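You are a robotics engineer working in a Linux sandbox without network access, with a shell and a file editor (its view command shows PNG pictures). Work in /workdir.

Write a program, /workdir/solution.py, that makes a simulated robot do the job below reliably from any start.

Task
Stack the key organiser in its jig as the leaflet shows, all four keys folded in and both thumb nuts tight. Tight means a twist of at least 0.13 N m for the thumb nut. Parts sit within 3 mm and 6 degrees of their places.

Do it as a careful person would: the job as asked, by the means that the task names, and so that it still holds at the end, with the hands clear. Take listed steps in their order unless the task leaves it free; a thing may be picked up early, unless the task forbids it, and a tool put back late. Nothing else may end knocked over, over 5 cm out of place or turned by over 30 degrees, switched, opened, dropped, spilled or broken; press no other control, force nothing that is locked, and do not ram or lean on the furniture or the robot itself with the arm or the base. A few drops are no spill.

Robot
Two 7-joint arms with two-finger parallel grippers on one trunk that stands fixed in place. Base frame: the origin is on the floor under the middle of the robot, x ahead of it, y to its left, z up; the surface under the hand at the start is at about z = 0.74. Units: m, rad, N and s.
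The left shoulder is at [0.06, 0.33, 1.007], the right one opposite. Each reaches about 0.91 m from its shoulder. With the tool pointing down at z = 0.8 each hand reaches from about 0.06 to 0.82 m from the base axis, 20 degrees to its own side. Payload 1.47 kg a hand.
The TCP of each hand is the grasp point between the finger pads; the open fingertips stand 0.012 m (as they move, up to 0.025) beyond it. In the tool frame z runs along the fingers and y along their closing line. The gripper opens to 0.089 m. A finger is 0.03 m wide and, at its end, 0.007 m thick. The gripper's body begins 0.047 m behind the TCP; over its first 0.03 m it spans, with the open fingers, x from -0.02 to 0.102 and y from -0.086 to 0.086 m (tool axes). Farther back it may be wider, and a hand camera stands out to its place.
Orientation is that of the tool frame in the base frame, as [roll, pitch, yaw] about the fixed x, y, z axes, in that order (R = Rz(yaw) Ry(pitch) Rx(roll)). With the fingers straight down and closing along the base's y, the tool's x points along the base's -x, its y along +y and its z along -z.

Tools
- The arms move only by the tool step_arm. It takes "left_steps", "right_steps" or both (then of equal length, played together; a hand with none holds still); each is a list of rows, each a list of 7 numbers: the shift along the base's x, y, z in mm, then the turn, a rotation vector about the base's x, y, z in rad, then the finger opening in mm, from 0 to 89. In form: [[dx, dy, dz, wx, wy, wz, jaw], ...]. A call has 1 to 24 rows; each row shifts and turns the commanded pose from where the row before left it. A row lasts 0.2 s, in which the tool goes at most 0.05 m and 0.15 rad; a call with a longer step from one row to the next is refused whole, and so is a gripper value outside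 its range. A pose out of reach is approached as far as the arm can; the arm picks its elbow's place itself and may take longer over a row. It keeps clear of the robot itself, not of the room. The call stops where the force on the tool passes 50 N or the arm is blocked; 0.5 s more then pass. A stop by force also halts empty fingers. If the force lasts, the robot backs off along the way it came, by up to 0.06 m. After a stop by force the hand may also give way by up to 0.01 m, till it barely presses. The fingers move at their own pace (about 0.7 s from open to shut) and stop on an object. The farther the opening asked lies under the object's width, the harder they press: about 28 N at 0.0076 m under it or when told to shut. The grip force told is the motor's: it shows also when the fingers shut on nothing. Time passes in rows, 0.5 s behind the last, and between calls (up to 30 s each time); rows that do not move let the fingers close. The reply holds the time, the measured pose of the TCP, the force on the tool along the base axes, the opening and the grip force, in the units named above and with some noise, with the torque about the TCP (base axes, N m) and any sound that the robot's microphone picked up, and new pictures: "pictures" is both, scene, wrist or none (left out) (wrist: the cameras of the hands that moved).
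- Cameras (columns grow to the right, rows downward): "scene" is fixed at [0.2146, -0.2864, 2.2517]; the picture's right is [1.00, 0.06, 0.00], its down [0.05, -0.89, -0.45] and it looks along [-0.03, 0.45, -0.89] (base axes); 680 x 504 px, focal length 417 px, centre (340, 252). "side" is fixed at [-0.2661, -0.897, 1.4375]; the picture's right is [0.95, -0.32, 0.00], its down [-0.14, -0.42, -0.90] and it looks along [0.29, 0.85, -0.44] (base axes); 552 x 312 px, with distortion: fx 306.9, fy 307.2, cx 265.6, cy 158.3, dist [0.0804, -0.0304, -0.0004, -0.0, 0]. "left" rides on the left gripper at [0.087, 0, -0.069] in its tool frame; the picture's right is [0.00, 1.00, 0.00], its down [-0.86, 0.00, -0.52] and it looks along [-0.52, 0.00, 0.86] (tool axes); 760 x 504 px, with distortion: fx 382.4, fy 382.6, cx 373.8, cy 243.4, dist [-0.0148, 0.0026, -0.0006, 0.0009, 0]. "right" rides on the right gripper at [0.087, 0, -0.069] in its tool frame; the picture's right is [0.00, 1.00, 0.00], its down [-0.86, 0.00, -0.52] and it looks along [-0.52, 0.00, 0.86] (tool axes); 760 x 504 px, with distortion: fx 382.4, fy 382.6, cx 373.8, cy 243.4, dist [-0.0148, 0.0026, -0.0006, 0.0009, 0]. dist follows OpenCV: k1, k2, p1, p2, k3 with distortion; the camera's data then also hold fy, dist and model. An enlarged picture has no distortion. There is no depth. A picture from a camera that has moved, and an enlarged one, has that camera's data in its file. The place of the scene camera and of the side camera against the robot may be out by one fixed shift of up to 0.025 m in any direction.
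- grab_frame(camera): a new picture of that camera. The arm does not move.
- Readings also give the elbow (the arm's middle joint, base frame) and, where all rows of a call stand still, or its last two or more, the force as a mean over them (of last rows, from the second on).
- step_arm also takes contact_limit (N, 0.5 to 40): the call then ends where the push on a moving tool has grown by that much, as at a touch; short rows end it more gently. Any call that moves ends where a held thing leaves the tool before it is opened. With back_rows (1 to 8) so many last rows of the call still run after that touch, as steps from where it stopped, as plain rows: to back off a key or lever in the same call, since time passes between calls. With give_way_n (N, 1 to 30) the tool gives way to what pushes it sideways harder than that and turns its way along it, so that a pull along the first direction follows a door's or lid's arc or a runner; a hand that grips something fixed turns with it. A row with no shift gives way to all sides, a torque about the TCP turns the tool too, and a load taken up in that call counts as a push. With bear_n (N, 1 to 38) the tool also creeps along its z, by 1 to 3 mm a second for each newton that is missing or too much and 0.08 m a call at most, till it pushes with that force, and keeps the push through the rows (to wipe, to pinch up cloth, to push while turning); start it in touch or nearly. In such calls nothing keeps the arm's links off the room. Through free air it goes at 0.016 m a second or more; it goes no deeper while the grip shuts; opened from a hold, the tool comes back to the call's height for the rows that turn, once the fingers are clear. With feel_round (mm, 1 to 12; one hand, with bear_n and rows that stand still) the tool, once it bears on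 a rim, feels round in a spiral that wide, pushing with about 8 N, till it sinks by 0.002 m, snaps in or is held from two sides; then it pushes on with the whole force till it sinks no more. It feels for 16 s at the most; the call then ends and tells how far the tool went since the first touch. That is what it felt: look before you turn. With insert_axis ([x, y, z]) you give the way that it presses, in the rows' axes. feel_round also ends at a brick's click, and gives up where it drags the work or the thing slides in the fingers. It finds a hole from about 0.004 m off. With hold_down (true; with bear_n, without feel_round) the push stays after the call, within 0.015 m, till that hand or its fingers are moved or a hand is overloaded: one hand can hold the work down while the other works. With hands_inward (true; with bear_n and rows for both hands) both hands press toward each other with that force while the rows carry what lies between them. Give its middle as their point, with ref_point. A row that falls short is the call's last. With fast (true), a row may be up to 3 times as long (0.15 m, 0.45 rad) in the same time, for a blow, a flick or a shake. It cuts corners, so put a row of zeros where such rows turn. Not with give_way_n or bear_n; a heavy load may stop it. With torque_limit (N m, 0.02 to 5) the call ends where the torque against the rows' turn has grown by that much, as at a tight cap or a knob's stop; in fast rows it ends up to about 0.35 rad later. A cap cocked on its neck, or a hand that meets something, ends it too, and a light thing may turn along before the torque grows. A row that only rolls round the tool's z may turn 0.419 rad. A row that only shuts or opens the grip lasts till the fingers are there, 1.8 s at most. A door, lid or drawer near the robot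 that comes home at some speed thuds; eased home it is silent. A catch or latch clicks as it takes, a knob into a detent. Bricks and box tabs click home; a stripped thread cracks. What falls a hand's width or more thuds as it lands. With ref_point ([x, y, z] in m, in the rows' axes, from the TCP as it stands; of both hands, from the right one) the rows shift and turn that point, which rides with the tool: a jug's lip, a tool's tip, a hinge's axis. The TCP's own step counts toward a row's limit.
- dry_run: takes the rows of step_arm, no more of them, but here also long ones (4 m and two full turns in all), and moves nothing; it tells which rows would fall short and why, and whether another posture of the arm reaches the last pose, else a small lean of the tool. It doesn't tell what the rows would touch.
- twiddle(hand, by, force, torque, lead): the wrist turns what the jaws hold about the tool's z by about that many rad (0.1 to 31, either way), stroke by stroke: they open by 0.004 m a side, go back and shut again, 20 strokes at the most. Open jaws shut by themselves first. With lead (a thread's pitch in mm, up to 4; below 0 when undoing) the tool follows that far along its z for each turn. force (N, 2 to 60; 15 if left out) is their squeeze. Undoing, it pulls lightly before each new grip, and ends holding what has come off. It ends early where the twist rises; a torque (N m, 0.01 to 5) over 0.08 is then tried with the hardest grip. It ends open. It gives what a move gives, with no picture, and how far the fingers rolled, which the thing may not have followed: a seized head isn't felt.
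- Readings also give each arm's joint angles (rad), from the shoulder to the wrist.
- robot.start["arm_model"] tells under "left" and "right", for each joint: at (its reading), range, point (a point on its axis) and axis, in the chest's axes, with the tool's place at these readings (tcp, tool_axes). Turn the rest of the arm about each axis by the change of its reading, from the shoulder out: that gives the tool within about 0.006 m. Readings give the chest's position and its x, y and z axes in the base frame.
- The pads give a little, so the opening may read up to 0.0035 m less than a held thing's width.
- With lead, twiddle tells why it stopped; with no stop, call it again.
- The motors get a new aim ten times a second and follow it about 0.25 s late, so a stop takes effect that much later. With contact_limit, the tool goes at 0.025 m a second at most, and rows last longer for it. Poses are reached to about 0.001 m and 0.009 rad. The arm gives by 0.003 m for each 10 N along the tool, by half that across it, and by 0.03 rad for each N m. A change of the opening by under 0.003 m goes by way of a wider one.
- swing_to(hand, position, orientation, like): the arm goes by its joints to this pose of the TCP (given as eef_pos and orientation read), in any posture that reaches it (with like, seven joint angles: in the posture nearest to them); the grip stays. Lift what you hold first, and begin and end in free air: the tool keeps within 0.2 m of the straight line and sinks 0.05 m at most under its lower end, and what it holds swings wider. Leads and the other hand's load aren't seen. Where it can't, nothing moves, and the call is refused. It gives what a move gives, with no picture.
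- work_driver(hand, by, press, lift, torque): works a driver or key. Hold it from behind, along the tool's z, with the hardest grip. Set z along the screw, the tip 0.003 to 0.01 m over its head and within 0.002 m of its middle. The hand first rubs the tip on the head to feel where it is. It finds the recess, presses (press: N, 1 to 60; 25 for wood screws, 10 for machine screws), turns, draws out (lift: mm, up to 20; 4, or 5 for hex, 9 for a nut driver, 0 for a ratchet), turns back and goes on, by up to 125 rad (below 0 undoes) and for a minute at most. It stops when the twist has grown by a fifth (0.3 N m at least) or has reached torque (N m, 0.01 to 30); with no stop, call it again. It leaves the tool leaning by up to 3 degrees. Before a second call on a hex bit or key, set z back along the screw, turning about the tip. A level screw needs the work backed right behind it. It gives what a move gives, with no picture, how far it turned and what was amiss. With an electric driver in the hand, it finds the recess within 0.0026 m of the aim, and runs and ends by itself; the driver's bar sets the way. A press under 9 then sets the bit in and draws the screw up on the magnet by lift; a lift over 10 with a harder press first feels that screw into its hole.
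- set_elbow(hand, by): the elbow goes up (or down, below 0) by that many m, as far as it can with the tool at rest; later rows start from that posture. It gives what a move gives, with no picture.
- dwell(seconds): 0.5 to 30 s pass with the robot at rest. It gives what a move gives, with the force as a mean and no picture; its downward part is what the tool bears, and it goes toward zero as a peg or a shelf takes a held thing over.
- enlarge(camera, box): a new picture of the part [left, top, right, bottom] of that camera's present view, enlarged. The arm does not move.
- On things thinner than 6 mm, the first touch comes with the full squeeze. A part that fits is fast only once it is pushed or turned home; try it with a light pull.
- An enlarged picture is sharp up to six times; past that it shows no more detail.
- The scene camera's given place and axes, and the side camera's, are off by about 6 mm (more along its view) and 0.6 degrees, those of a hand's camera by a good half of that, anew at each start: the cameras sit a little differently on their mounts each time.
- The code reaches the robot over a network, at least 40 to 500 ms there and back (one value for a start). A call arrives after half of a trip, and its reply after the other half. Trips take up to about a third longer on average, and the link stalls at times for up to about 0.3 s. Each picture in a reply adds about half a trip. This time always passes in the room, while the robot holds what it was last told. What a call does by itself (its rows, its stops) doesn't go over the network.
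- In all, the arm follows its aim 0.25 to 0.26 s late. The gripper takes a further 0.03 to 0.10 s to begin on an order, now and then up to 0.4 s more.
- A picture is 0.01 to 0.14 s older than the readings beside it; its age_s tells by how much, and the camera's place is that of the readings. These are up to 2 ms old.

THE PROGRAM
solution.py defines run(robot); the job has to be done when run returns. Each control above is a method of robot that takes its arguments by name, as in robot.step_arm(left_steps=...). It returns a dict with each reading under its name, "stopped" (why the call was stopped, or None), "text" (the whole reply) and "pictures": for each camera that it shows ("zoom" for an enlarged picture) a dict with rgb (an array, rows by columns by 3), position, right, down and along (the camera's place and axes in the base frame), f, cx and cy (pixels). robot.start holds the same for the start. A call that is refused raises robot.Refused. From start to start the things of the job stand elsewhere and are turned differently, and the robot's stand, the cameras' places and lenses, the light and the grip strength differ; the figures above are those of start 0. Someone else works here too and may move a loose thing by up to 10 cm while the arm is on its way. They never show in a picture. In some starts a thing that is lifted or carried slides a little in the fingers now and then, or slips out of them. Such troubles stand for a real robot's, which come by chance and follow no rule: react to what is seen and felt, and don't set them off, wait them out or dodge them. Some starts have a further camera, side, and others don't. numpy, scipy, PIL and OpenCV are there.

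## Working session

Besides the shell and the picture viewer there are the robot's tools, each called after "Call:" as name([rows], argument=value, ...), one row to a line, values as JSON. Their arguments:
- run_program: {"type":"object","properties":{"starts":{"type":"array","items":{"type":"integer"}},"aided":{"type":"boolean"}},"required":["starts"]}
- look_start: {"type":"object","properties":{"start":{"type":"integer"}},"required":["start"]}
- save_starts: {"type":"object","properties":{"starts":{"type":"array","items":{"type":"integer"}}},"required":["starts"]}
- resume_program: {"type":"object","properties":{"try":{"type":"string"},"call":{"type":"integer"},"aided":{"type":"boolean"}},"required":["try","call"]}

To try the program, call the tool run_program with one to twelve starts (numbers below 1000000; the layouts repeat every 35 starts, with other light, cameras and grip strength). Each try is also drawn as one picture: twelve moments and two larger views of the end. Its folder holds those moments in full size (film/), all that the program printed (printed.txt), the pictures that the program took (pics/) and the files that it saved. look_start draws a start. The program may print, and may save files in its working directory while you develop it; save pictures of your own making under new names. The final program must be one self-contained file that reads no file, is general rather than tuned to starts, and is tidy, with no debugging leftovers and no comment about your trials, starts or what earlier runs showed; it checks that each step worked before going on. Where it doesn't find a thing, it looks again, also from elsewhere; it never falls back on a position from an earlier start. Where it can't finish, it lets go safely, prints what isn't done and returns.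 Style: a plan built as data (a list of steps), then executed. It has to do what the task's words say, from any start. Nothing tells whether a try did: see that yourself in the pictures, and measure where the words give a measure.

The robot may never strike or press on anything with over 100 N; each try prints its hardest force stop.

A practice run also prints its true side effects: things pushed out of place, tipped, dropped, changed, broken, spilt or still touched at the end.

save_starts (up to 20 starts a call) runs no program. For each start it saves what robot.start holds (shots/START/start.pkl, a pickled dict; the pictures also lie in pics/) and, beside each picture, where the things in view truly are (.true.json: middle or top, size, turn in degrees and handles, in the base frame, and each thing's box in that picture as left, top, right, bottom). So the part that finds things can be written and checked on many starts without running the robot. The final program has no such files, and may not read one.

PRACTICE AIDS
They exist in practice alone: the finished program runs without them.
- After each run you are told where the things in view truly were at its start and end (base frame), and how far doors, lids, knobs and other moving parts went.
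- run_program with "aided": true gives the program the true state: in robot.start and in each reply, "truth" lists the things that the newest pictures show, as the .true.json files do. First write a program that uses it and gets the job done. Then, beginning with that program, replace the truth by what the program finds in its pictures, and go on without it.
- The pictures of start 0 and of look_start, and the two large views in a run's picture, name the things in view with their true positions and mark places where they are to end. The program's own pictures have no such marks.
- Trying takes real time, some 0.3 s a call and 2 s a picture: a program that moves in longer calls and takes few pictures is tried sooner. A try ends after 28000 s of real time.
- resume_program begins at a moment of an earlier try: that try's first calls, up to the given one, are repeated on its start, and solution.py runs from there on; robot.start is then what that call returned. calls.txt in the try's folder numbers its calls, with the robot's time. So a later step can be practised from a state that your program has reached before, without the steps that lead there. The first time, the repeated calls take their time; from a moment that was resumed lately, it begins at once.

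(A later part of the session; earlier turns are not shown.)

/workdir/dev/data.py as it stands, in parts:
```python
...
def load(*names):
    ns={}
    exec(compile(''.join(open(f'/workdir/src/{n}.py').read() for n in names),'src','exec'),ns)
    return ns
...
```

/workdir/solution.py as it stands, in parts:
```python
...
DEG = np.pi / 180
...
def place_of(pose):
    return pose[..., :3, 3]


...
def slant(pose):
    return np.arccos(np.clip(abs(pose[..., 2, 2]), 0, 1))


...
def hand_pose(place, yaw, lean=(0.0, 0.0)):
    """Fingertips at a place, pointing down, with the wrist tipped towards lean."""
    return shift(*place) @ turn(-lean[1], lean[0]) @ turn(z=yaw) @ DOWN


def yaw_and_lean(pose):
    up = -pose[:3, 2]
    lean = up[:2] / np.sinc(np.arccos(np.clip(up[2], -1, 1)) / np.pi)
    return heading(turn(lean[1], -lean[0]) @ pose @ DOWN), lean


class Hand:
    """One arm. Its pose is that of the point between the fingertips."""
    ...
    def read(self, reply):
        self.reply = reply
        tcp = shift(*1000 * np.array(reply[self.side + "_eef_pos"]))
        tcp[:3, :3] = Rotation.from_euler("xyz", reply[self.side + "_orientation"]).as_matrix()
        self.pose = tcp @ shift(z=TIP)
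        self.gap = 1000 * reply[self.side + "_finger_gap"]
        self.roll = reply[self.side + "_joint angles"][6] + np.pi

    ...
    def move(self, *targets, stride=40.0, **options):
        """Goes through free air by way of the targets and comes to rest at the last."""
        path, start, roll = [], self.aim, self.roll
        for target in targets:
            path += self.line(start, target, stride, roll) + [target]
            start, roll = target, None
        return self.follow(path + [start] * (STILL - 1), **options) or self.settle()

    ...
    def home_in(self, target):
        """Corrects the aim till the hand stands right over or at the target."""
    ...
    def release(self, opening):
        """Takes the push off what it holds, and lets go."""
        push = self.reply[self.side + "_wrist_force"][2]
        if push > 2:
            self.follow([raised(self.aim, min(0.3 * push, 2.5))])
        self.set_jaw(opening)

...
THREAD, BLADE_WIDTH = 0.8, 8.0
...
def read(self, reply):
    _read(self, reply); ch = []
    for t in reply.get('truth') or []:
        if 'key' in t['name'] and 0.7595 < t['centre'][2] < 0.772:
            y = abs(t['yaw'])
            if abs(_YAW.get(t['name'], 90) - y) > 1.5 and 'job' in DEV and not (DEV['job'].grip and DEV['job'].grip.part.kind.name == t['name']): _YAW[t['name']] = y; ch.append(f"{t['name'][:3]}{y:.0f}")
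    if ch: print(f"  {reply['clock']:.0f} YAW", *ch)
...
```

```bash
cd /workdir; cat dev/tail.py dev/rp.py dev/t_show.py dev/ls.py dev/build.py dev/ed.py; ls runs | tail -30; nproc; free -g
```

```text
# ======== dev logging
import pickle, sys
np.set_printoptions(suppress=True, linewidth=200, precision=1)
LOG = []; DEV = {}
def _t(): return max(h.reply['clock'] for h in DEV['job'].hands)
def _rel(p): return inverse(DEV['job'].bench.jig) @ p
_look = Hand.look
def look(self):
    v = _look(self); job = DEV['job']; f = sys._getframe(1); tag = f.f_code.co_name
    pic = dict(self.reply['pictures'][self.side]); name = f's{len(LOG):02d}_{tag}.png'
    cv2.imwrite(name, np.asarray(pic.pop('rgb'))[..., ::-1])
    loc = f.f_locals; part = loc.get('part') or (loc['grip'].part if 'grip' in loc else None)
    kind = loc.get('kind') or (part.kind if part else None)
    exp = loc['seat'] if tag in ('on_post', 'stack') else self.pose @ loc['grip'].held if tag == 'see_held' else part.pose if part else None
    LOG.append(dict(tag=tag, side=self.side, pose=self.pose, pic=pic, file=name, gap=self.gap, truth=self.reply.get('truth'), t=self.reply['clock'],
                    mount=self.lens.mount.copy(), grey=self.lens.grey, jig=job.bench.jig if job.bench else None, kind=kind and ('lying' if kind is LYING_NUT else kind.name), expect=exp))
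    pickle.dump(LOG, open('log.pkl', 'wb')); return v
Hand.look = look
def _wrap(cls, name, show):
    old = getattr(cls, name)
    def new(self, *a, **k):
        r = old(self, *a, **k); s = show(self, r, *a, **k)
        if s: print(f'  {_t():.0f} {name} {s}', flush=True)
        return r
    setattr(cls, name, new)
def _pose(p): return f'{place_of(p)} h{heading(p)/DEG:.0f} s{slant(p)/DEG:.0f}'
def _grip(g): return f'{g.hand.side[0]} {g.part.kind.name} c{g.cost:.1f} {"direct" if g.direct else "VIA"} slant{slant(g.pose)/DEG:.0f} held{place_of(g.held)} gap{g.hand.gap:.1f} roll{g.hand.roll_at(g.pose)/DEG:.0f}'
_init = Job.__init__
def init(self, *a): _init(self, *a); DEV['job'] = self
Job.__init__ = init
_wrap(Job, 'pick', lambda s, r, g: _grip(g))
_wrap(Job, 'approach', lambda s, r, *a: None if r.direct and r.cost < 4 else f'c{r.cost:.1f} {_pose(r.part.pose)}')
_wrap(Job, 'see_held', lambda s, r, g: _pose(g.held))
_wrap(Job, 'insert', lambda s, r, g, seat: f'{r} {place_of(inverse(seat) @ g.hand.pose @ g.held)} F{g.hand.reply[g.hand.side + "_wrist_force"]}')
_wrap(Hand, 'feel', lambda s, r, *a: f'{r:.1f}')
_wrap(Job, 'on_post', lambda s, r, h, k, seat: _pose(inverse(seat) @ r))
_wrap(Job, 'set_down', lambda s, r, g: _pose(g.part.pose))
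_wrap(Job, 'turn_nut', lambda s, r, h, a, t: f'{r} rolled {h.reply.get("fingers rolled")} {place_of(_rel(h.pose))} s{slant(h.pose)/DEG:.1f} {h.reply["stopped"] if not r else ""}')
_wrap(Job, 'find_jig', lambda s, r: _pose(s.bench.jig))
_wrap(Bench, 'find_parts', lambda s, r, *a: _pose(s.jig) + ' | ' + ' '.join(f'{"LY" if p.kind is LYING_NUT else p.kind.name[:3]}{place_of(p.pose).round().astype(int)}' for p in s.loose))
_wrap(Hand, 'set_jaw', lambda s, r, o: f'{s.gap:.1f} z{s.pose[2,3]:.1f} s{slant(s.pose)/DEG:.1f}' if o == 0 and sys._getframe(2).f_code.co_name == 'fold_in' else None)
_wrap(Hand, 'home_in', lambda s, r, t: None if np.linalg.norm((t - s.pose)[:2, 3]) < 0.6 else f'{(t - s.pose)[:2, 3]}')
_wrap(Hand, 'settle', lambda s, r: None if s.aim is not s.pose else 'astray')
_read = Hand.read; _YAW = {}
def read(self, reply):
    _read(self, reply); ch = []
    for t in reply.get('truth') or []:
        if 'key' in t['name'] and 0.7595 < t['centre'][2] < 0.772:
            y = abs(t['yaw'])
            if abs(_YAW.get(t['name'], 90) - y) > 1.5 and 'job' in DEV and not (DEV['job'].grip and DEV['job'].grip.part.kind.name == t['name']): _YAW[t['name']] = y; ch.append(f"{t['name'][:3]}{y:.0f}")
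    if ch: print(f"  {reply['clock']:.0f} YAW", *ch)
Hand.read = read
"replay helpers"
import pickle,glob,sys,time,os,numpy as np,cv2
sys.path.insert(0,'/workdir/dev')
from mont import mont
np.set_printoptions(suppress=True,linewidth=220,precision=1)
exec(compile(''.join(open(f).read() for f in sorted(glob.glob('/workdir/src/*.py'))),'src','exec'),globals())
KIND={'red key':RED_KEY,'blue key':BLUE_KEY,'yellow key':YELLOW_KEY,'green key':GREEN_KEY,'white spacer':SPACER,'spacer':SPACER,'orange top bar':TOP_BAR,'top bar':TOP_BAR,'thumb nut':NUT,'lying':LYING_NUT}
ALL=[RED_KEY,BLUE_KEY,YELLOW_KEY,GREEN_KEY,SPACER,SPACER,TOP_BAR,NUT,NUT]
def views(run):
    d=f'/workdir/runs/{run}'; L=pickle.load(open(d+'/log.pkl','rb')); lens={}
    for l in L: lens[l['side']]=Lens(l['mount'],l['grey'])
    V=[]
    for l in L:
        v=View(dict(l['pic'],rgb=cv2.imread(d+'/'+l['file'])[...,::-1]),l['pose'],l['gap'],lens[l['side']]); v.l=l; v.gap=l['gap']; v.side=l['side']; v.tag=l['tag']; V.append(v)
    for side in lens:
        if lens[side].grey is None:
            W=[v for v in V if v.side==side and v.l['jig'] is not None]; J=L[-1]['jig']
            J=calibrate(W,J,0.3 if len(lens)>1 else 10); L[-1]['jig']=J; lens[side].grey=np.mean([table_grey(v,J) for v in W if v.pose[2,3]>900],axis=0)
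    return V,L[-1]['jig']
def stations(V): return [v for v in V if v.tag=='look_from' and v.l['jig'] is not None and v.pose[2,3]>900][:4]
def tpose(t):
    k=KIND[t['name']]; c=np.array(t['centre'])*1000
    P=shift(*c)@turn(z=t['yaw']*DEG)@shift(-15.7 if k.symmetry==1 else 0,0,-k.height/2)
    for z in (740,748,756,758.3,763.3,766.3,771.3):
        if abs(P[2,3]-z)<0.9: P[2,3]=z
    return P
def draw(v,edges,pose,im=None,col=(0,255,0),S=1):
    if im is None: im=cv2.resize(v.rgb.astype('u1')[...,::-1],None,fx=S,fy=S,interpolation=cv2.INTER_CUBIC)
    px,n,seen=v.trace(edges,pose)
    for p in px[seen]: cv2.circle(im,tuple(((p+.5)*S-.5).round().astype(int)),0,col,-1)
    return im
def hmap(H):
    im=cv2.applyColorMap(np.clip(np.sqrt(np.maximum(H-740,0))*16,0,255).astype('u1').T.copy(),cv2.COLORMAP_TURBO); return im
class FakeRobot:
    class Refused(Exception): pass
    start={s+k:v for s,y in(('left',.2),('right',-.2)) for k,v in {'_eef_pos':[.4,y,1.0],'_orientation':[3.14,0,0],'_finger_gap':.089,'_joint angles':[0]*7}.items()}
"t_show.py run:idx ... : crop round the expected part, with expected (red) and fitted (green) outlines"
from rp import *
C={}; ims=[]
for a in sys.argv[1:]:
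    run,idx=a.split(':')
    if run not in C: C[run]=views(run)
    V,J=C[run]
    for i in idx.split(','):
        v=V[int(i)]; l=v.l; k=KIND[l['kind']]; E=l['expect']
        if v.tag=='see_held': r=find_held(v,k,E)
        elif v.tag in('on_post','stack'): r=find_on_post(v,k,E)
        else: r=find_near(v,k,E)
        S=3; im=draw(v,k.edges,E,col=(0,0,255),S=S)
        if r is not None: im=draw(v,k.edges,r,im,S=S)
        c=(v.project(place_of(E))*S).astype(int); w=200
        im=cv2.copyMakeBorder(im,w,w,w,w,0)[c[1]:c[1]+2*w,c[0]:c[0]+2*w]
        im=(255*(im/255.)**0.65).astype('u1'); cv2.putText(im,f'{run[-2:]}:{i} {v.tag}',(4,16),0,0.5,(0,255,255)); ims.append(im)
        T=[t for t in l['truth'] or [] if KIND.get(t['name']) and KIND[t['name']].name==k.name]
        if T:
            t=min(T,key=lambda t:distance(tpose(t),E)); F=v.pose if v.tag=='see_held' else E
            print(a[:11],i,v.tag,k.name,'exp',place_of(inverse(F)@E),'fit',None if r is None else place_of(inverse(F)@r),'true',place_of(inverse(F)@tpose(t)),'tilt',t['tilt'],'yaw',t['yaw'],'gap',round(v.gap,1),'agree %.2f'%agreement([v],k.edges,E),'' if r is None else '%.2f s%.0f'%(agreement([v],k.edges,r),slant(r)/DEG))
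mont(ims,min(4,len(ims)),w=400,h=400)
import pickle,sys
for run in sys.argv[1:]:
    L=pickle.load(open(f'/workdir/runs/{run}/log.pkl','rb')); print(run,' '.join(f"{i}:{l['tag'][:4]}{(l['kind'] or '')[:2]}" for i,l in enumerate(L) if l['tag']!='look_from'))
"""build.py [dev] [extra-file]: writes solution.py"""
import glob,sys
s=''.join(open(f).read() for f in sorted(glob.glob('/workdir/src/*.py')))
if 'dev' in sys.argv[1:2]:
    s+=open('/workdir/dev/tail.py').read()
    for f in sys.argv[2:]: s+=open(f).read() if f.endswith('.py') else f+'\n'
compile(s,'solution','exec'); open('/workdir/solution.py','w').write(s); print(len(s.splitlines()),'lines')
def sub(f,a,b):
    f='/workdir/src/'+f; s=open(f).read(); assert s.count(a)==1,(f,a,s.count(a)); open(f,'w').write(s.replace(a,b))
def between(f,a,b,new):
    f='/workdir/src/'+f; s=open(f).read(); i=s.index(a); j=s.index(b,i) if b else len(s); open(f,'w').write(s[:i]+new+s[j:])
010_start36
010_start37
010_start38
010_start39
010_start40
010_start41
010_start42
010_start43
010_start44
010_start45
010_start46
010_start66
011_start0
012_start0
013_start0
014_start0
015_start0
016_start43
016_start48
016_start61
016_start66
017_start47
017_start70
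017_start75
017_start78
018_start0
019_start105
019_start110
019_start113
019_start96
2
               total        used        free      shared  buff/cache   available
Mem:               3           0           3           0           0           3
Swap:              0           0           0
```

```bash
cd /workdir; ls runs/019_start96 runs/019_start96/film; cat runs/019_start96/printed.txt | cut -c1-220
```

```text
runs/019_start96:
calls.txt
film
film.png
log.pkl
pics
printed.txt
s00_look_from.png
s01_look_from.png
s02_look_from.png
s03_look_from.png
s04_look_from.png
s05_look_from.png
s06_look_from.png
s07_look_from.png
s08_look_from.png
s09_approach.png
s10_approach.png
s11_see_held.png
s12_on_post.png
s13_approach.png
s14_approach.png
s15_see_held.png
s16_on_post.png
s17_approach.png
s18_approach.png
s19_look_from.png
s20_look_from.png
s21_look_from.png
s22_look_from.png
s23_approach.png
s24_approach.png
s25_look_from.png
s26_look_from.png
s27_look_from.png
s28_look_from.png
s29_approach.png
s30_approach.png
s31_look_from.png
s32_look_from.png
s33_look_from.png
s34_look_from.png
s35_approach.png
s36_approach.png
s37_look_from.png
s38_look_from.png
s39_look_from.png
s40_look_from.png
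s41_approach.png
s42_approach.png
s43_look_from.png
s44_look_from.png
s45_look_from.png
s46_look_from.png
s47_approach.png
s48_approach.png
s49_approach.png
s50_approach.png
s51_look_from.png
s52_look_from.png
s53_look_from.png
s54_look_from.png
s55_approach.png
s56_approach.png
solution.py

runs/019_start96/film:
00_0s.png
01_27s.png
02_47s.png
03_96s.png
04_120s.png
05_157s.png
06_206s.png
07_260s.png
08_355s.png
09_451s.png
10_569s.png
11_709s.png
  72 find_parts [730.1  14.9 740. ] h90 s0 | spa[ 677 -163  756] spa[ 676 -223  756] blu[735 206 756] thu[ 880 -191  740] yel[597 214 756] top[ 732 -194  756] thu[ 597 -189  748] gre[689 209 756] red[643 211 756]
  114 pick l red key c1.0 direct slant4 held[-0.   0.  -0.1] gap22.1 roll98
  120 see_held [-0.   0.  -0.2] h-0 s4
  129 insert True [0.5 0.1 1. ] F[-0.6, -0.2, 0.4]
  134 on_post [ 0.  -0.4  0. ] h-0 s0
  149 approach c7.3 [735.2 206.2 756. ] h-93 s0
  157 pick l blue key c7.3 direct slant24 held[-8.1  0.   0.8] gap21.9 roll277
  168 see_held [-7.8  0.   0.9] h-180 s24
  192 feel 21.1
  192 insert True [-0.1  0.2  2.1] F[1.1, 1.2, 6.3]
  199 settle astray
  200 on_post [-0.4  0.4  0. ] h-0 s0
While trying to put a spacer on the left post: the spacer is not in the fingers.
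  262 find_parts [730.1  14.9 740. ] h90 s0 | spa[ 680 -173  756] spa[ 696 -234  748] yel[597 213 756] top[ 736 -203  756] gre[690 208 756] LY[ 769 -289  748] LY[ 811 -290  740]
While trying to put a spacer on the left post: the spacer is not in the fingers.
  330 find_parts [730.1  14.9 740. ] h90 s0 | spa[ 686 -157  756] spa[ 698 -226  748] thu[ 880 -190  740] thu[ 606 -187  748] gre[689 208 756] top[ 740 -195  756] yel[ 840 -451  748]
While trying to put a spacer on the left post: the spacer is not in the fingers.
  400 find_parts [730.1  14.9 740. ] h90 s0 | spa[ 704 -135  748] spa[ 701 -233  748] thu[ 880 -191  740] yel[597 214 756] top[ 743 -202  756] thu[ 609 -191  748] gre[689 208 756]
  432 approach c5.9 [ 704.5 -135.8  748. ] h90 s0
  439 pick r spacer c5.9 direct slant12 held[-0.3  0.   1.1] gap19.4 roll287
While trying to put a spacer on the left post: stopped in row 7 (right hand): the held thing left the tool; the commanded pose is now the measured one.
  475 find_parts [730.1  14.9 740. ] h90 s0 | spa[ 700 -100  740] spa[ 701 -232  748] yel[597 213 756] gre[689 208 756] top[ 747 -205  740] LY[ 855 -292  740] LY[ 815 -290  740]
  505 approach c111.9 [ 699.4 -232.9  744. ] h90 s1
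While trying to put a spacer on the left post: the fingers met something over the spacer.
  544 find_parts [730.1  14.9 740. ] h90 s0 | spa[ 700 -101  740] spa[ 701 -233  748] thu[ 880 -190  740] thu[ 610 -191  748] gre[689 208 756] top[ 743 -202  756] yel[ 841 -451  748]
  578 approach c9.0 [ 700.1 -100.4  740. ] h90 s0
  586 pick r spacer c9.0 VIA slant0 held[0.  0.  0.4] gap18.4 roll170
  598 set_down [644.8  15.3 740. ] h-140 s0
While trying to put a spacer on the left post: the spacer is not in the fingers.
  653 find_parts [730.1  14.9 740. ] h90 s0 | spa[ 701 -232  748] thu[ 880 -191  740] thu[ 610 -191  748] top[ 743 -202  756] yel[597 214 756] gre[689 209 756] spa[888 166 740]
  692 approach c108.6 [ 699.9 -233.7  744.2] h90 s3
While trying to put a spacer on the left post: the fingers met something over the spacer.
Not done: put a spacer on the left post; put a spacer on the right post; fold the lower keys in; put the yellow key on the left post; put the green key on the right post; fold all keys in; put the top bar on both posts; 
```

```bash
cd /workdir/dev; python3 t_show.py 019_start96:17,18,23,24,29,30,35,36; cat mont.py
```

```text
019_start96 17 approach spacer exp [0. 0. 0.] fit [0.1 0.2 0. ] true [ 0.2 -0.1  0. ] tilt 0 yaw -91.0 gap 28.8 agree 0.87 0.88 s0
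019_start96 18 approach spacer exp [-0.  0.  0.] fit [ 0.  -0.1  0. ] true [ 0.1 -0.3  0. ] tilt 0 yaw -91.0 gap 28.8 agree 0.87 0.87 s0
019_start96 23 approach spacer exp [0. 0. 0.] fit [-0.1 -0.3  0. ] true [-0.1  0.5  0. ] tilt 0 yaw -90.0 gap 28.1 agree 0.86 0.88 s0
019_start96 24 approach spacer exp [0. 0. 0.] fit [0.1 0.3 0. ] true [-0.   0.8  0. ] tilt 0 yaw -90.0 gap 28.1 agree 0.86 0.86 s0
019_start96 29 approach spacer exp [0. 0. 0.] fit [-0.1 -0.2  0. ] true [0.1 0.5 0. ] tilt 0 yaw -107.0 gap 28.2 agree 0.89 0.89 s0
019_start96 30 approach spacer exp [0. 0. 0.] fit [0.2 0.1 0. ] true [0.2 0.6 0. ] tilt 0 yaw -107.0 gap 28.2 agree 0.87 0.88 s0
019_start96 35 approach spacer exp [0. 0. 0.] fit [ 1.3 -0.1 -3.6] true [ 0.3 -0.6  0. ] tilt 0 yaw -9.0 gap 28.9 agree 0.86 0.86 s0
019_start96 36 approach spacer exp [0. 0. 0.] fit [-1.8  0.1  3.6] true [-1.  -0.4  3.6] tilt 0 yaw -9.0 gap 28.9 agree 0.63 0.71 s0
import sys,cv2,numpy as np,os
def mont(files,cols,out='/workdir/dev/v.png',w=760,h=504,label=True):
    ims=[]
    for f in files:
        im=cv2.imread(f) if isinstance(f,str) else f
        sc=min(w/im.shape[1],h/im.shape[0])
        im=cv2.resize(im,None,fx=sc,fy=sc,interpolation=cv2.INTER_AREA if sc<1 else cv2.INTER_CUBIC)
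        c=np.zeros((h,w,3),np.uint8); c[:im.shape[0],:im.shape[1]]=im[:h,:w]
        if label and isinstance(f,str): cv2.putText(c,os.path.basename(f)[:-4],(4,16),0,0.55,(0,255,255),1,cv2.LINE_AA)
        ims.append(c)
    while len(ims)%cols: ims.append(np.zeros((h,w,3),np.uint8))
    cv2.imwrite(out,np.vstack([np.hstack(ims[i:i+cols]) for i in range(0,len(ims),cols)]))
if __name__=='__main__':
    cols=int(sys.argv[1]); w=int(sys.argv[2])
    mont(sys.argv[3:],cols,w=w,h=int(w*504/760))
```

View /workdir/dev/v.png

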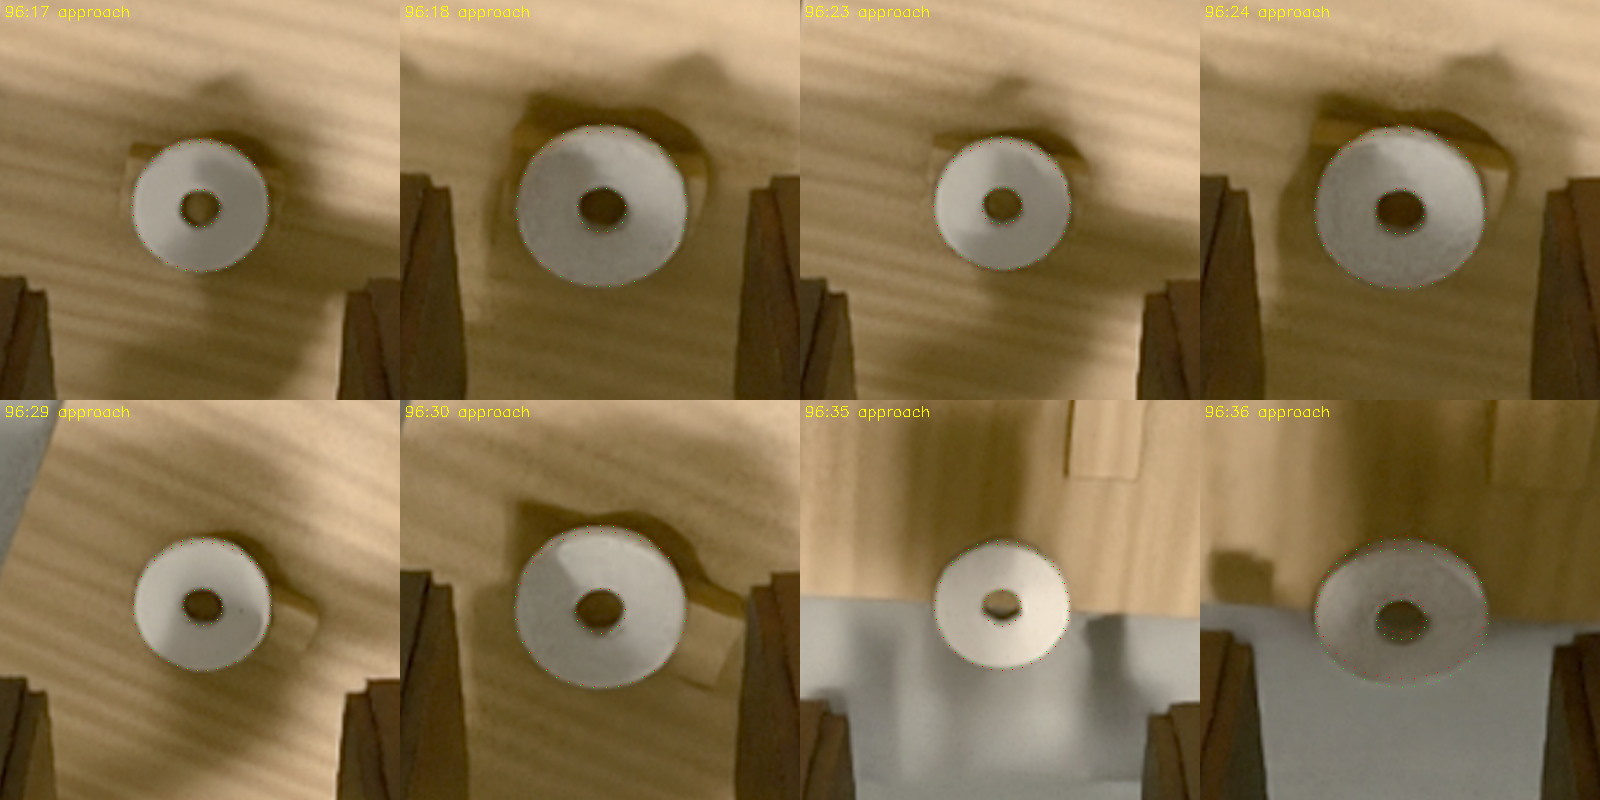

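```bash
cd /workdir; cut -c1-230 runs/019_start105/printed.txt; python3 dev/ls.py 019_start105
```

```text
  79 find_parts [680.   64.9 740. ] h90 s0 | thu[605  34 740] thu[735  59 740] top[ 731 -146  756] blu[672 270 756] yel[533 277 756] gre[625 273 756] red[580 275 756] spa[ 480 -100  761] spa[849 203 744]
  121 pick l red key c0.3 direct slant0 held[-0.4  0.  -0.7] gap21.9 roll93
  127 see_held [-0.7  0.  -0.8] h0 s0
  132 insert True [0.1 0.2 1.1] F[0.9, 0.7, 0.8]
  137 on_post [-0.   0.4  0. ] h0 s0
  155 pick l blue key c0.3 direct slant0 held[-0.2  0.  -1.3] gap21.8 roll92
  167 see_held [ 0.7  0.  -4.2] h0 s1
  178 feel 12.7
  184 feel -0.4
  189 see_held [ 0.6  0.  -4.2] h0 s1
  198 feel 21.6
  205 feel -0.3
  209 see_held [ 0.6  0.  -4.2] h0 s1
  220 feel 20.8
  226 feel -0.6
  228 insert False [ 1.7  1.2 30.8] F[-0.1, -0.3, 0.0]
  240 set_down [594.8  79.  740. ] h90 s0
  262 pick l blue key c0.2 direct slant0 held[-0.   0.   0.4] gap22.1 roll114
  267 see_held [0.3 0.  0.4] h-180 s0
  278 feel 14.5
  278 insert True [-0.3  0.5  0.9] F[0.4, 0.3, 1.1]
  283 on_post [-0.   0.4  0. ] h0 s0
While trying to put a spacer on the left post: the spacer is not where it was seen.
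  317 find_parts [680.   64.9 740. ] h90 s0 | spa[ 677 -113  756] spa[ 674 -173  756] thu[550  34 740] thu[735  59 740] yel[534 277 756] gre[626 273 756] top[ 738 -144  740]
  351 pick r spacer c1.3 direct slant12 held[-0.7  0.   1. ] gap18.1 roll179
  357 see_held [-0.3  0.   1.2] h-180 s12
  363 insert True [0.5 0.2 1.3] F[0.2, 0.4, -0.3]
  368 on_post [0. 0. 0.] h0 s0
  384 pick r spacer c0.1 direct slant4 held[-0.5  0.   0.8] gap19.3 roll185
  390 see_held [-2.5  0.  -1.1] h-180 s4
  397 insert True [ 0.1 -0.2  2.7] F[2.1, 0.6, 1.1]
  401 on_post [-0.   0.4  0. ] h0 s0
  419 set_jaw 7.6 z759.6 s0.2
  439 pick l yellow key c0.3 direct slant0 held[ 0.3  0.  -0.7] gap22.0 roll93
  445 see_held [ 0.1  0.  -0.8] h-0 s0
  450 insert True [-0.5  0.5 -0. ] F[1.5, -0.2, 1.1]
  455 on_post [-0.4  0.4  0. ] h0 s0
  471 pick l green key c0.3 direct slant0 held[ 0.1  0.  -0.5] gap22.0 roll92
  481 see_held [ 0.1  0.  -0.5] h0 s0
  493 feel 6.8
  493 insert True [0.5 1.  0.2] F[1.3, -0.7, 0.8]
  497 on_post [-0.   0.8  0. ] h0 s0
  509 set_jaw 7.5 z759.9 s0.4
While trying to put the top bar on both posts: no top bar is seen where a hand can take it.
  543 find_parts [680.   64.9 740. ] h90 s0 | thu[735  59 740] thu[550  35 740] top[ 731 -145  756]
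  586 pick r top bar c1.3 direct slant9 held[ 0.8  0.  -2.6] gap22.0 roll108
  592 see_held [ 0.9  0.  -2.5] h0 s9
  596 insert True [ 0.3 -0.2 -0.4] F[0.1, -0.5, 1.5]
  601 on_post [ 0.4 -0.4  0. ] h0 s0
  628 pick l thumb nut c0.0 direct slant0 held[-0.2  0.   1.5] gap16.7 roll181
While trying to start a nut on the left post: stopped in row 9 (left hand): the held thing left the tool; the commanded pose is now the measured one.
  660 find_parts [680.   64.9 740. ] h90 s0 | thu[615  74 740] thu[735  59 740]
  692 pick l thumb nut c0.0 direct slant0 held[0.1 0.  1.7] gap16.7 roll185
  698 see_held [0.4 0.  1.2] h-180 s5
  703 insert True [-0.2  0.6  5. ] F[0.7, 0.2, 0.3]
  742 turn_nut False rolled 12.008 [46.  -3.1 43.3] s4.7 None
  747 on_post [0.4 0.4 7. ] h0 s10
  803 YAW red41 gre139
  803 turn_nut False rolled 10.123 [46.7 -2.8 36.5] s0.8 the grip shut on nothing
  805 turn_nut False rolled 0.0 [46.7 -2.8 36.5] s0.8 the jaws are shut, and hold nothing
  808 turn_nut False rolled 0.0 [46.7 -2.8 36.5] s0.8 the jaws are shut, and hold nothing
  810 turn_nut False rolled 0.0 [46.7 -2.8 36.5] s0.8 the jaws are shut, and hold nothing
  821 turn_nut False rolled 0.0 [44.7  0.3 37.2] s0.2 the jaws are shut, and hold nothing
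  823 turn_nut False rolled 0.0 [44.7  0.3 37.2] s0.2 the jaws are shut, and hold nothing
  825 turn_nut False rolled 0.0 [44.7  0.3 37.2] s0.2 the jaws are shut, and hold nothing
  828 turn_nut False rolled 0.0 [44.7  0.3 37.2] s0.2 the jaws are shut, and hold nothing
  838 turn_nut False rolled 0.0 [45.5 -0.  37.1] s0.3 the jaws are shut, and hold nothing
  841 turn_nut False rolled 0.0 [45.5 -0.  37.1] s0.3 the jaws are shut, and hold nothing
  843 turn_nut False rolled 0.0 [45.5 -0.  37.1] s0.3 the jaws are shut, and hold nothing
  846 turn_nut False rolled 0.0 [45.5 -0.  37.1] s0.3 the jaws are shut, and hold nothing
  860 turn_nut False rolled 0.0 [45.5 -0.3 36.9] s0.2 the jaws are shut, and hold nothing
  862 turn_nut False rolled 0.0 [45.5 -0.3 36.9] s0.2 the jaws are shut, and hold nothing
  865 turn_nut False rolled 0.0 [45.4 -0.3 36.9] s0.2 the jaws are shut, and hold nothing
  867 turn_nut False rolled 0.0 [45.5 -0.3 36.9] s0.2 the jaws are shut, and hold nothing
  880 turn_nut False rolled 0.0 [45.5  0.2 36.9] s0.3 the jaws are shut, and hold nothing
  882 turn_nut False rolled 0.0 [45.4  0.2 36.9] s0.3 the jaws are shut, and hold nothing
  885 turn_nut False rolled 0.0 [45.4  0.2 36.9] s0.3 the jaws are shut, and hold nothing
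  887 turn_nut False rolled 0.0 [45.5  0.2 36.9] s0.3 the jaws are shut, and hold nothing
  898 turn_nut False rolled 0.0 [44.9 -0.3 36.7] s0.2 the jaws are shut, and hold nothing
  900 turn_nut False rolled 0.0 [44.9 -0.3 36.7] s0.2 the jaws are shut, and hold nothing
  903 turn_nut False rolled 0.0 [44.9 -0.3 36.7] s0.2 the jaws are shut, and hold nothing
  905 turn_nut False rolled 0.0 [44.9 -0.3 36.7] s0.2 the jaws are shut, and hold nothing
  915 turn_nut False rolled 0.0 [44.7 -0.  37.5] s0.3 the jaws are shut, and hold nothing
  918 turn_nut False rolled 0.0 [44.7 -0.  37.5] s0.3 the jaws are shut, and hold nothing
  920 turn_nut False rolled 0.0 [44.7 -0.  37.5] s0.3 the jaws are shut, and hold nothing
  923 turn_nut False rolled 0.0 [44.7 -0.  37.5] s0.3 the jaws are shut, and hold nothing
  941 turn_nut False rolled 0.0 [45.5  0.1 37.4] s0.2 the jaws are shut, and hold nothing
  943 turn_nut False rolled 0.0 [45.4  0.1 37.4] s0.2 the jaws are shut, and hold nothing
  946 turn_nut False rolled 0.0 [45.4  0.1 37.4] s0.2 the jaws are shut, and hold nothing
  948 turn_nut False rolled 0.0 [45.5  0.1 37.4] s0.2 the jaws are shut, and hold nothing
Not done: run the left nut down; start a nut on the right post; tighten the right nut; tighten the left nut.
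019_start105 9:apprre 10:apprre 11:see_re 12:on_pre 13:apprbl 14:apprbl 15:see_bl 16:see_bl 17:see_bl 18:apprbl 19:apprbl 20:see_bl 21:on_pbl 22:apprsp 27:apprsp 28:apprsp 29:see_sp 30:on_psp 31:apprsp 32:apprsp 33:see_sp 34:on_psp 35:apprye 36:apprye 37:see_ye 38:on_pye 39:apprgr 40:apprgr 41:see_gr 42:on_pgr 47:apprto 48:apprto 49:see_to 50:on_pto 51:apprth 52:apprth 57:apprth 58:apprth 59:see_th 60:on_pth
```

```bash
cd /workdir; cut -c1-200 runs/019_start110/printed.txt; python3 dev/ls.py 019_start110; grep -n twiddle runs/019_start110/calls.txt | cut -c1-400
```

```text
  67 find_parts [680.2 -34.9 740. ] h90 s0 | spa[ 687 -199  756] spa[ 681 -258  756] thu[614 -54 740] thu[718  43 740] blu[686 199 756] top[ 740 -234  756] yel[549 182 756] gre[640 193 756] red[595 18
  91 settle astray
  115 pick l red key c0.3 direct slant2 held[-0.5  0.  -0.5] gap22.0 roll112
  122 see_held [-0.5  0.  -0.5] h-0 s2
  128 insert True [ 0.6 -0.4  0.7] F[-0.5, 0.9, 0.4]
  132 on_post [-0.  -0.4  0. ] h0 s0
  150 pick l blue key c2.3 direct slant12 held[-3.7  0.   1. ] gap22.0 roll288
  160 see_held [-4.   0.   0.9] h180 s12
  167 insert True [-0.1  0.1  1.1] F[0.7, -0.1, -0.3]
  171 on_post [ 0. -0.  0.] h0 s0
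While trying to put a spacer on the left post: the spacer is not in the fingers.
  205 settle astray
  217 settle astray
  228 find_parts [680.2 -34.9 740. ] h90 s0 | spa[ 688 -190  756] spa[ 682 -257  756] thu[614 -54 740] yel[549 182 756] gre[641 193 756] thu[718  43 740] top[ 743 -232  751]
  260 pick r spacer c0.1 direct slant4 held[-0.4  0.   0.9] gap18.7 roll177
  266 see_held [-1.2  0.  -1. ] h-180 s4
  271 insert True [-0.1 -0.3  2.2] F[1.2, 0.3, 0.4]
  275 on_post [ 0.4 -0.4  0. ] h0 s0
  291 pick r spacer c0.1 direct slant0 held[-0.3  0.   0.8] gap18.7 roll142
  296 see_held [-0.2  0.   0.8] h180 s0
  314 feel 17.8
  314 insert True [-0.8  0.4 -0. ] F[-0.8, -0.5, 2.4]
  318 on_post [-1.2  0.8  0. ] h0 s0
  326 set_jaw 7.6 z759.8 s0.4
  358 pick l yellow key c0.3 direct slant2 held[-0.   0.  -0.8] gap22.0 roll113
  365 see_held [ 0.   0.  -0.8] h0 s2
  371 feel 16.0
  371 insert True [-0.1  0.7 -0.2] F[-0.3, 0.8, -0.3]
  376 on_post [-0.4  0.8  0. ] h0 s0
  395 pick l green key c1.9 direct slant12 held[0.2 0.  0.4] gap22.1 roll290
  406 see_held [0.2 0.  0.4] h-180 s12
  412 insert True [0.7 0.2 0.1] F[-0.4, 0.0, 0.3]
  415 on_post [ 1.2 -0.4  0. ] h0 s0
  426 set_jaw 7.5 z760.9 s1.5
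  427 YAW red92
  456 pick r top bar c0.3 direct slant0 held[-0.5  0.  -1.9] gap22.3 roll104
  462 see_held [-0.4  0.  -1.9] h-180 s0
  468 insert True [ 0.2 -0.2 -0.2] F[-0.2, 0.2, 1.2]
  472 on_post [ 1.2 -0.   0. ] h0 s0
  488 pick r thumb nut c0.4 direct slant0 held[-0.2  0.   3.6] gap17.1 roll176
  493 see_held [-0.7  0.   3.5] h180 s1
  497 insert True [ 0.8 -0.1  3.6] F[-1.0, -0.1, 0.3]
  535 YAW gre87
  535 turn_nut False rolled 12.008 [44.8 -0.3 41.4] s0.2 None
  539 on_post [-0.4 -0.4  2. ] h0 s10
  598 YAW yel92 gre85
  598 turn_nut False rolled 13.998 [45.2 -0.  35.7] s0.6 None
  657 YAW red90
  657 turn_nut False rolled 6.423 [44.5  0.5 36.3] s0.6 None
  702 turn_nut True rolled 6.737 [44.7  0.3 35.8] s0.3 
  706 on_post [ 0.5 -0.2  0. ] h0 s0
  712 settle astray
  729 approach c13.5 [718.1  43.3 740. ] h90 s0
  735 pick l thumb nut c13.5 VIA slant6 held[-8.   0.   1.7] gap18.0 roll203
  748 set_down [594.6 -10.4 740. ] h170 s0
  754 settle astray
  776 pick r thumb nut c0.0 direct slant0 held[-0.1  0.   0.4] gap17.8 roll181
  782 see_held [ 2.   0.  -1.2] h180 s6
  807 feel 6.4
  807 insert True [-1.  -1.5  2.8] F[0.2, 0.9, 0.5]
  861 turn_nut False rolled 12.008 [-45.3  -1.5  41.2] s6.2 None
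  865 on_post [-0.4  0.   3. ] h0 s0
  918 turn_nut False rolled 13.998 [-45.2   0.8  35.8] s0.1 None
  971 turn_nut True rolled 12.462 [-45.7   0.4  36. ] s0.7 
  975 on_post [-0.3  0.3  0. ] h0 s0
  997 turn_nut True rolled 0.89 [44.5  0.5 37.3] s0.1 
  1001 on_post [0.3 0.3 0. ] h0 s0
  1007 settle astray
The key organiser is stacked and both nuts are tight.
019_start110 9:apprre 10:apprre 11:see_re 12:on_pre 13:apprbl 14:apprbl 15:see_bl 16:on_pbl 17:apprsp 18:apprsp 23:apprsp 24:apprsp 25:see_sp 26:on_psp 27:apprsp 28:apprsp 29:see_sp 30:on_psp 31:apprye 32:apprye 33:see_ye 34:on_pye 35:apprgr 36:apprgr 37:see_gr 38:on_pgr 39:apprto 40:apprto 41:see_to 42:on_pto 43:apprth 44:apprth 45:see_th 46:on_pth 47:on_pth 48:apprth 49:apprth 50:apprth 51:apprth 52:see_th 53:on_pth 54:on_pth 55:on_pth
241:241 534.8 s twiddle
248:248 598.1 s twiddle
249:249 657.1 s twiddle
250:250 701.8 s twiddle
299:299 861.0 s twiddle
306:306 917.8 s twiddle
307:307 971.1 s twiddle
316:316 997.2 s twiddle
```

```bash
cd /workdir/dev; python3 t_show.py 019_start105:52,58,59,60 019_start110:45,46,52,53; python3 - <<'E'
import pickle
for run,idx in(('019_start110',(42,45,46,47,53,54,55)),('019_start105',(50,59,60))):
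    L=pickle.load(open(f'/workdir/runs/{run}/log.pkl','rb'))
    for i in idx:
        print(run,i,L[i]['t'])
        for t in L[i]['truth']: 
            if abs(t['centre'][0]-.68)<.04 and abs(t['centre'][1]-L[i]['jig'][1,3]/1000)<.06: print('   ',t['name'],t['centre'],t['yaw'],t['tilt'],{k:v for k,v in t.items() if k not in('name','centre','yaw','tilt','size','box','boxes')} if i==42 else '')
E
```

```text
019_start10 52 approach thumb nut exp [0. 0. 0.] fit [ 0.2 -0.   0. ] true [-0.2 -0.4  0. ] tilt 0 yaw -10.0 gap 26.8 agree 0.76 0.76 s0
019_start10 58 approach thumb nut exp [-0.  0.  0.] fit [-0.3  0.2  0. ] true [-0.6 -0.3  0. ] tilt 0 yaw -3.0 gap 26.5 agree 0.79 0.82 s0
019_start10 59 see_held thumb nut exp [0.1 0.  1.7] fit [ 0.4 -0.1  1.2] true [ 0.1 -0.3  1.7] tilt 0 yaw 10.0 gap 16.7 agree 0.45 0.62 s5
019_start10 60 on_post thumb nut exp [0. 0. 0.] fit [0.4 0.4 7. ] true [-0.1  1.9  4.7] tilt 9 yaw 45.0 gap 34.8 agree 0.38 0.71 s10
019_start11 45 see_held thumb nut exp [-0.2  0.   3.6] fit [-0.7  0.   3.5] true [1.8 0.2 0.5] tilt 1 yaw -83.0 gap 17.1 agree 0.51 0.58 s1
019_start11 46 on_post thumb nut exp [0. 0. 0.] fit [-0.4 -0.4  2. ] true [ 0.1 -0.2  3.7] tilt 0 yaw -51.0 gap 34.9 agree 0.29 0.58 s10
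019_start11 52 see_held thumb nut exp [-0.1  0.   0.4] fit [ 2.  -0.  -1.2] true [-0.3 -0.4  0.7] tilt 0 yaw 160.0 gap 17.8 agree 0.55 0.62 s6
019_start11 53 on_post thumb nut exp [ 0. -0.  0.] fit [-0.4  0.   3. ] true [-0.1  0.2  2.7] tilt 0 yaw 165.0 gap 34.8 agree 0.25 0.72 s0
019_start110 42 472.2
    red key [0.679, -0.005, 0.761] -91.0 0 {'foot_top_z': [0.759, 0.764]}
    blue key [0.68, -0.064, 0.761] 91.0 0 {'foot_top_z': [0.759, 0.764]}
    yellow key [0.679, -0.005, 0.769] -91.0 0 {'foot_top_z': [0.766, 0.771]}
    green key [0.68, -0.064, 0.769] 91.0 0 {'foot_top_z': [0.766, 0.771]}
    white spacer [0.68, -0.08, 0.765] -98.0 0 {'foot_top_z': [0.763, 0.766]}
    white spacer [0.68, 0.01, 0.765] -83.0 0 {'foot_top_z': [0.763, 0.766]}
    orange top bar [0.68, -0.035, 0.773] -90.0 0 {'foot_top_z': [0.771, 0.775]}
    bottom bar [0.68, -0.035, 0.768] -90.0 0 {'foot_top_z': [0.754, 0.783]}
019_start110 45 493.0
    red key [0.679, -0.005, 0.761] -91.0 0 
    blue key [0.68, -0.064, 0.761] 91.0 0 
    yellow key [0.679, -0.005, 0.769] -91.0 0 
    green key [0.68, -0.064, 0.769] 91.0 0 
    white spacer [0.68, -0.08, 0.765] -98.0 0 
    white spacer [0.68, 0.01, 0.765] -83.0 0 
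    orange top bar [0.68, -0.035, 0.773] -90.0 0 
    thumb nut [0.682, 0.011, 0.798] -83.0 1 
    bottom bar [0.68, -0.035, 0.768] -90.0 0 
019_start110 46 538.7
    red key [0.68, -0.006, 0.761] -91.0 0 
    blue key [0.68, -0.064, 0.761] 89.0 0 
    yellow key [0.68, -0.006, 0.769] -91.0 0 
    green key [0.681, -0.064, 0.769] 87.0 0 
    white spacer [0.679, -0.08, 0.765] -100.0 0 
    white spacer [0.681, 0.01, 0.765] -83.0 0 
    orange top bar [0.68, -0.035, 0.773] -91.0 0 
    thumb nut [0.68, 0.01, 0.784] -51.0 0 
    bottom bar [0.68, -0.035, 0.768] -90.0 0 
019_start110 47 705.7
    red key [0.68, -0.006, 0.761] -90.0 0 
    blue key [0.68, -0.064, 0.761] 90.0 0 
    yellow key [0.679, -0.005, 0.769] -92.0 0 
    green key [0.681, -0.063, 0.769] 86.0 0 
    white spacer [0.68, -0.079, 0.765] -99.0 0 
    white spacer [0.68, 0.01, 0.765] -82.0 0 
    orange top bar [0.68, -0.034, 0.773] -90.0 0 
    thumb nut [0.68, 0.01, 0.78] 139.0 0 
    bottom bar [0.68, -0.035, 0.768] -90.0 0 
019_start110 53 865.0
    red key [0.679, -0.006, 0.761] -91.0 0 
    blue key [0.68, -0.064, 0.761] 89.0 0 
    yellow key [0.679, -0.006, 0.769] -93.0 0 
    green key [0.681, -0.064, 0.769] 85.0 0 
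    white spacer [0.68, -0.08, 0.765] -99.0 0 
    white spacer [0.679, 0.01, 0.765] -82.0 0 
    orange top bar [0.68, -0.035, 0.773] -91.0 0 
    thumb nut [0.68, -0.08, 0.783] 165.0 0 
    thumb nut [0.68, 0.01, 0.78] 138.0 0 
    bottom bar [0.68, -0.035, 0.768] -90.0 0 
019_start110 54 975.0
    red key [0.679, -0.006, 0.761] -91.0 0 
    blue key [0.68, -0.064, 0.761] 89.0 0 
    yellow key [0.678, -0.006, 0.769] -93.0 0 
    green key [0.681, -0.064, 0.769] 85.0 0 
    white spacer [0.68, -0.08, 0.765] -100.0 0 
    white spacer [0.679, 0.01, 0.765] -82.0 0 
    orange top bar [0.68, -0.035, 0.773] -90.0 0 
    thumb nut [0.68, -0.08, 0.78] 93.0 0 
    thumb nut [0.68, 0.01, 0.78] 139.0 0 
    bottom bar [0.68, -0.035, 0.768] -90.0 0 
019_start110 55 1001.1
    red key [0.679, -0.006, 0.761] -90.0 0 
    blue key [0.68, -0.064, 0.761] 90.0 0 
    yellow key [0.679, -0.006, 0.769] -92.0 0 
    green key [0.682, -0.064, 0.769] 85.0 0 
    white spacer [0.68, -0.08, 0.765] -99.0 0 
    white spacer [0.679, 0.01, 0.765] -82.0 0 
    orange top bar [0.68, -0.035, 0.773] -90.0 0 
    thumb nut [0.68, -0.08, 0.78] 93.0 0 
    thumb nut [0.68, 0.01, 0.78] 102.0 0 
    bottom bar [0.68, -0.035, 0.768] -90.0 0 
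019_start105 50 601.1
    red key [0.681, 0.094, 0.761] -90.0 0 
    blue key [0.68, 0.036, 0.761] 90.0 0 
    yellow key [0.681, 0.095, 0.769] -90.0 0 
    green key [0.68, 0.036, 0.769] 90.0 0 
    white spacer [0.68, 0.11, 0.765] -73.0 0 
    white spacer [0.68, 0.02, 0.765] -94.0 0 
    orange top bar [0.68, 0.065, 0.773] -90.0 0 
    bottom bar [0.68, 0.065, 0.768] -90.0 0 
019_start105 59 697.7
    red key [0.681, 0.094, 0.761] -90.0 0 
    blue key [0.68, 0.036, 0.761] 90.0 0 
    yellow key [0.681, 0.095, 0.769] -90.0 0 
    green key [0.68, 0.036, 0.769] 90.0 0 
    white spacer [0.68, 0.11, 0.765] -73.0 0 
    white spacer [0.68, 0.02, 0.765] -94.0 0 
    orange top bar [0.68, 0.065, 0.773] -90.0 0 
    thumb nut [0.68, 0.11, 0.795] 10.0 0 
    bottom bar [0.68, 0.065, 0.768] -90.0 0 
019_start105 60 747.1
    red key [0.679, 0.094, 0.763] -91.0 9 
    blue key [0.678, 0.036, 0.763] 89.0 9 
    yellow key [0.68, 0.095, 0.77] -91.0 9 
    green key [0.679, 0.036, 0.77] 89.0 9 
    white spacer [0.679, 0.11, 0.766] -74.0 9 
    white spacer [0.678, 0.02, 0.767] -95.0 9 
    orange top bar [0.68, 0.065, 0.774] -91.0 9 
    thumb nut [0.682, 0.11, 0.785] 45.0 9 
    bottom bar [0.679, 0.065, 0.77] -91.0 9 
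```

View /workdir/dev/v.png

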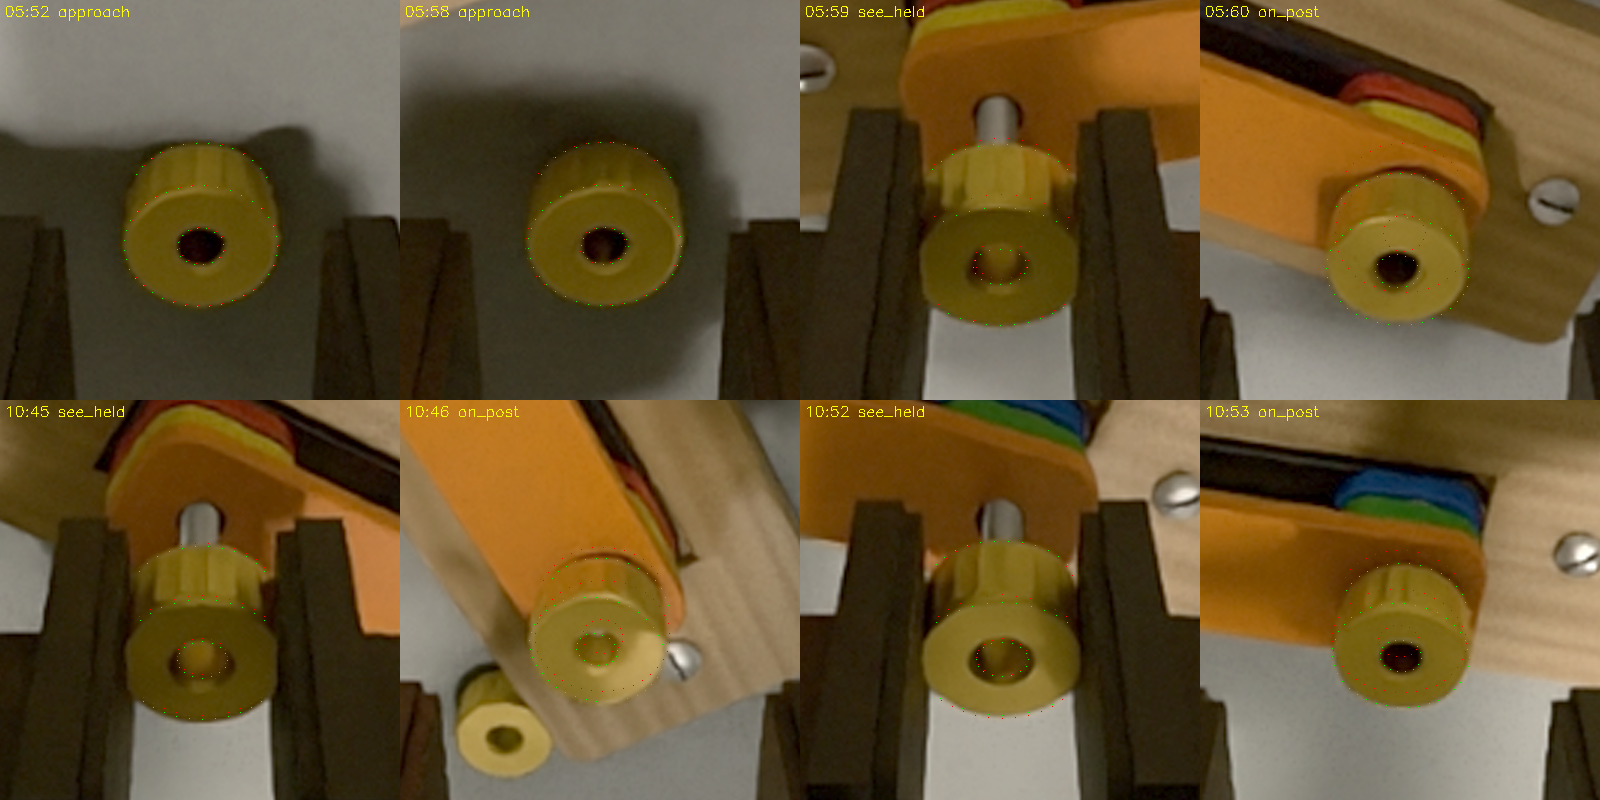

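```bash
cd /workdir; sed -n 232,242p runs/019_start110/calls.txt
cat > dev/x_nut.py <<'E'

# ---- experiment: running the first nut down
def yaws(h, tag):
    T = h.reply.get('truth') or []
    s = ' '.join(f"{t['name'][:3]}{abs(t['yaw']):.0f}/{t['tilt']}" for t in T if 'key' in t['name'] or t['name'] == 'bottom bar')
    n = [f"nut z{t['centre'][2]*1000-5:.0f} y{t['yaw']:.0f}" for t in T if t['name'] == 'thumb nut' and t['centre'][2] > .77]
    print(f"{h.reply['clock']:.0f}", tag, s, *n, place_of(h.pose) - [680.2, 10.1, 775.3], f's{slant(h.pose)/DEG:.1f} gap{h.gap:.1f} roll{h.roll/DEG:.0f}', h.reply[h.side + '_wrist_force'], (h.reply['stopped'] or '')[:60], flush=True)
def run(robot):
    h = Hand(robot, 'right'); h.jaw = 0
    yaws(h, 'start')
    h.release(27); yaws(h, 'released')
    yaw = yaw_and_lean(h.pose)[0]
    target = hand_pose((680.2, 10.1, 782.0), yaw)
    h.move(target); h.home_in(target); yaws(h, 'centred')
    for i in range(7):
        h.read(robot.twiddle(hand='right', by=4.5, force=15, torque=0.06, lead=THREAD)); yaws(h, f'tw{i}')
E
python3 dev/build.py dev dev/x_nut.py; sed -i 's/^Hand.read = read$//; s/^_wrap(Hand, .*$//' solution.py
```

```text
232 483.3 s step_arm
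233 485.8 s step_arm
234 486.9 s step_arm
235 488.3 s step_arm
236 490.5 s step_arm
237 492.2 s step_arm
238 493.0 s step_arm
239 494.5 s step_arm
240 496.6 s step_arm
241 534.8 s twiddle
242 535.8 s step_arm
1359 lines
```

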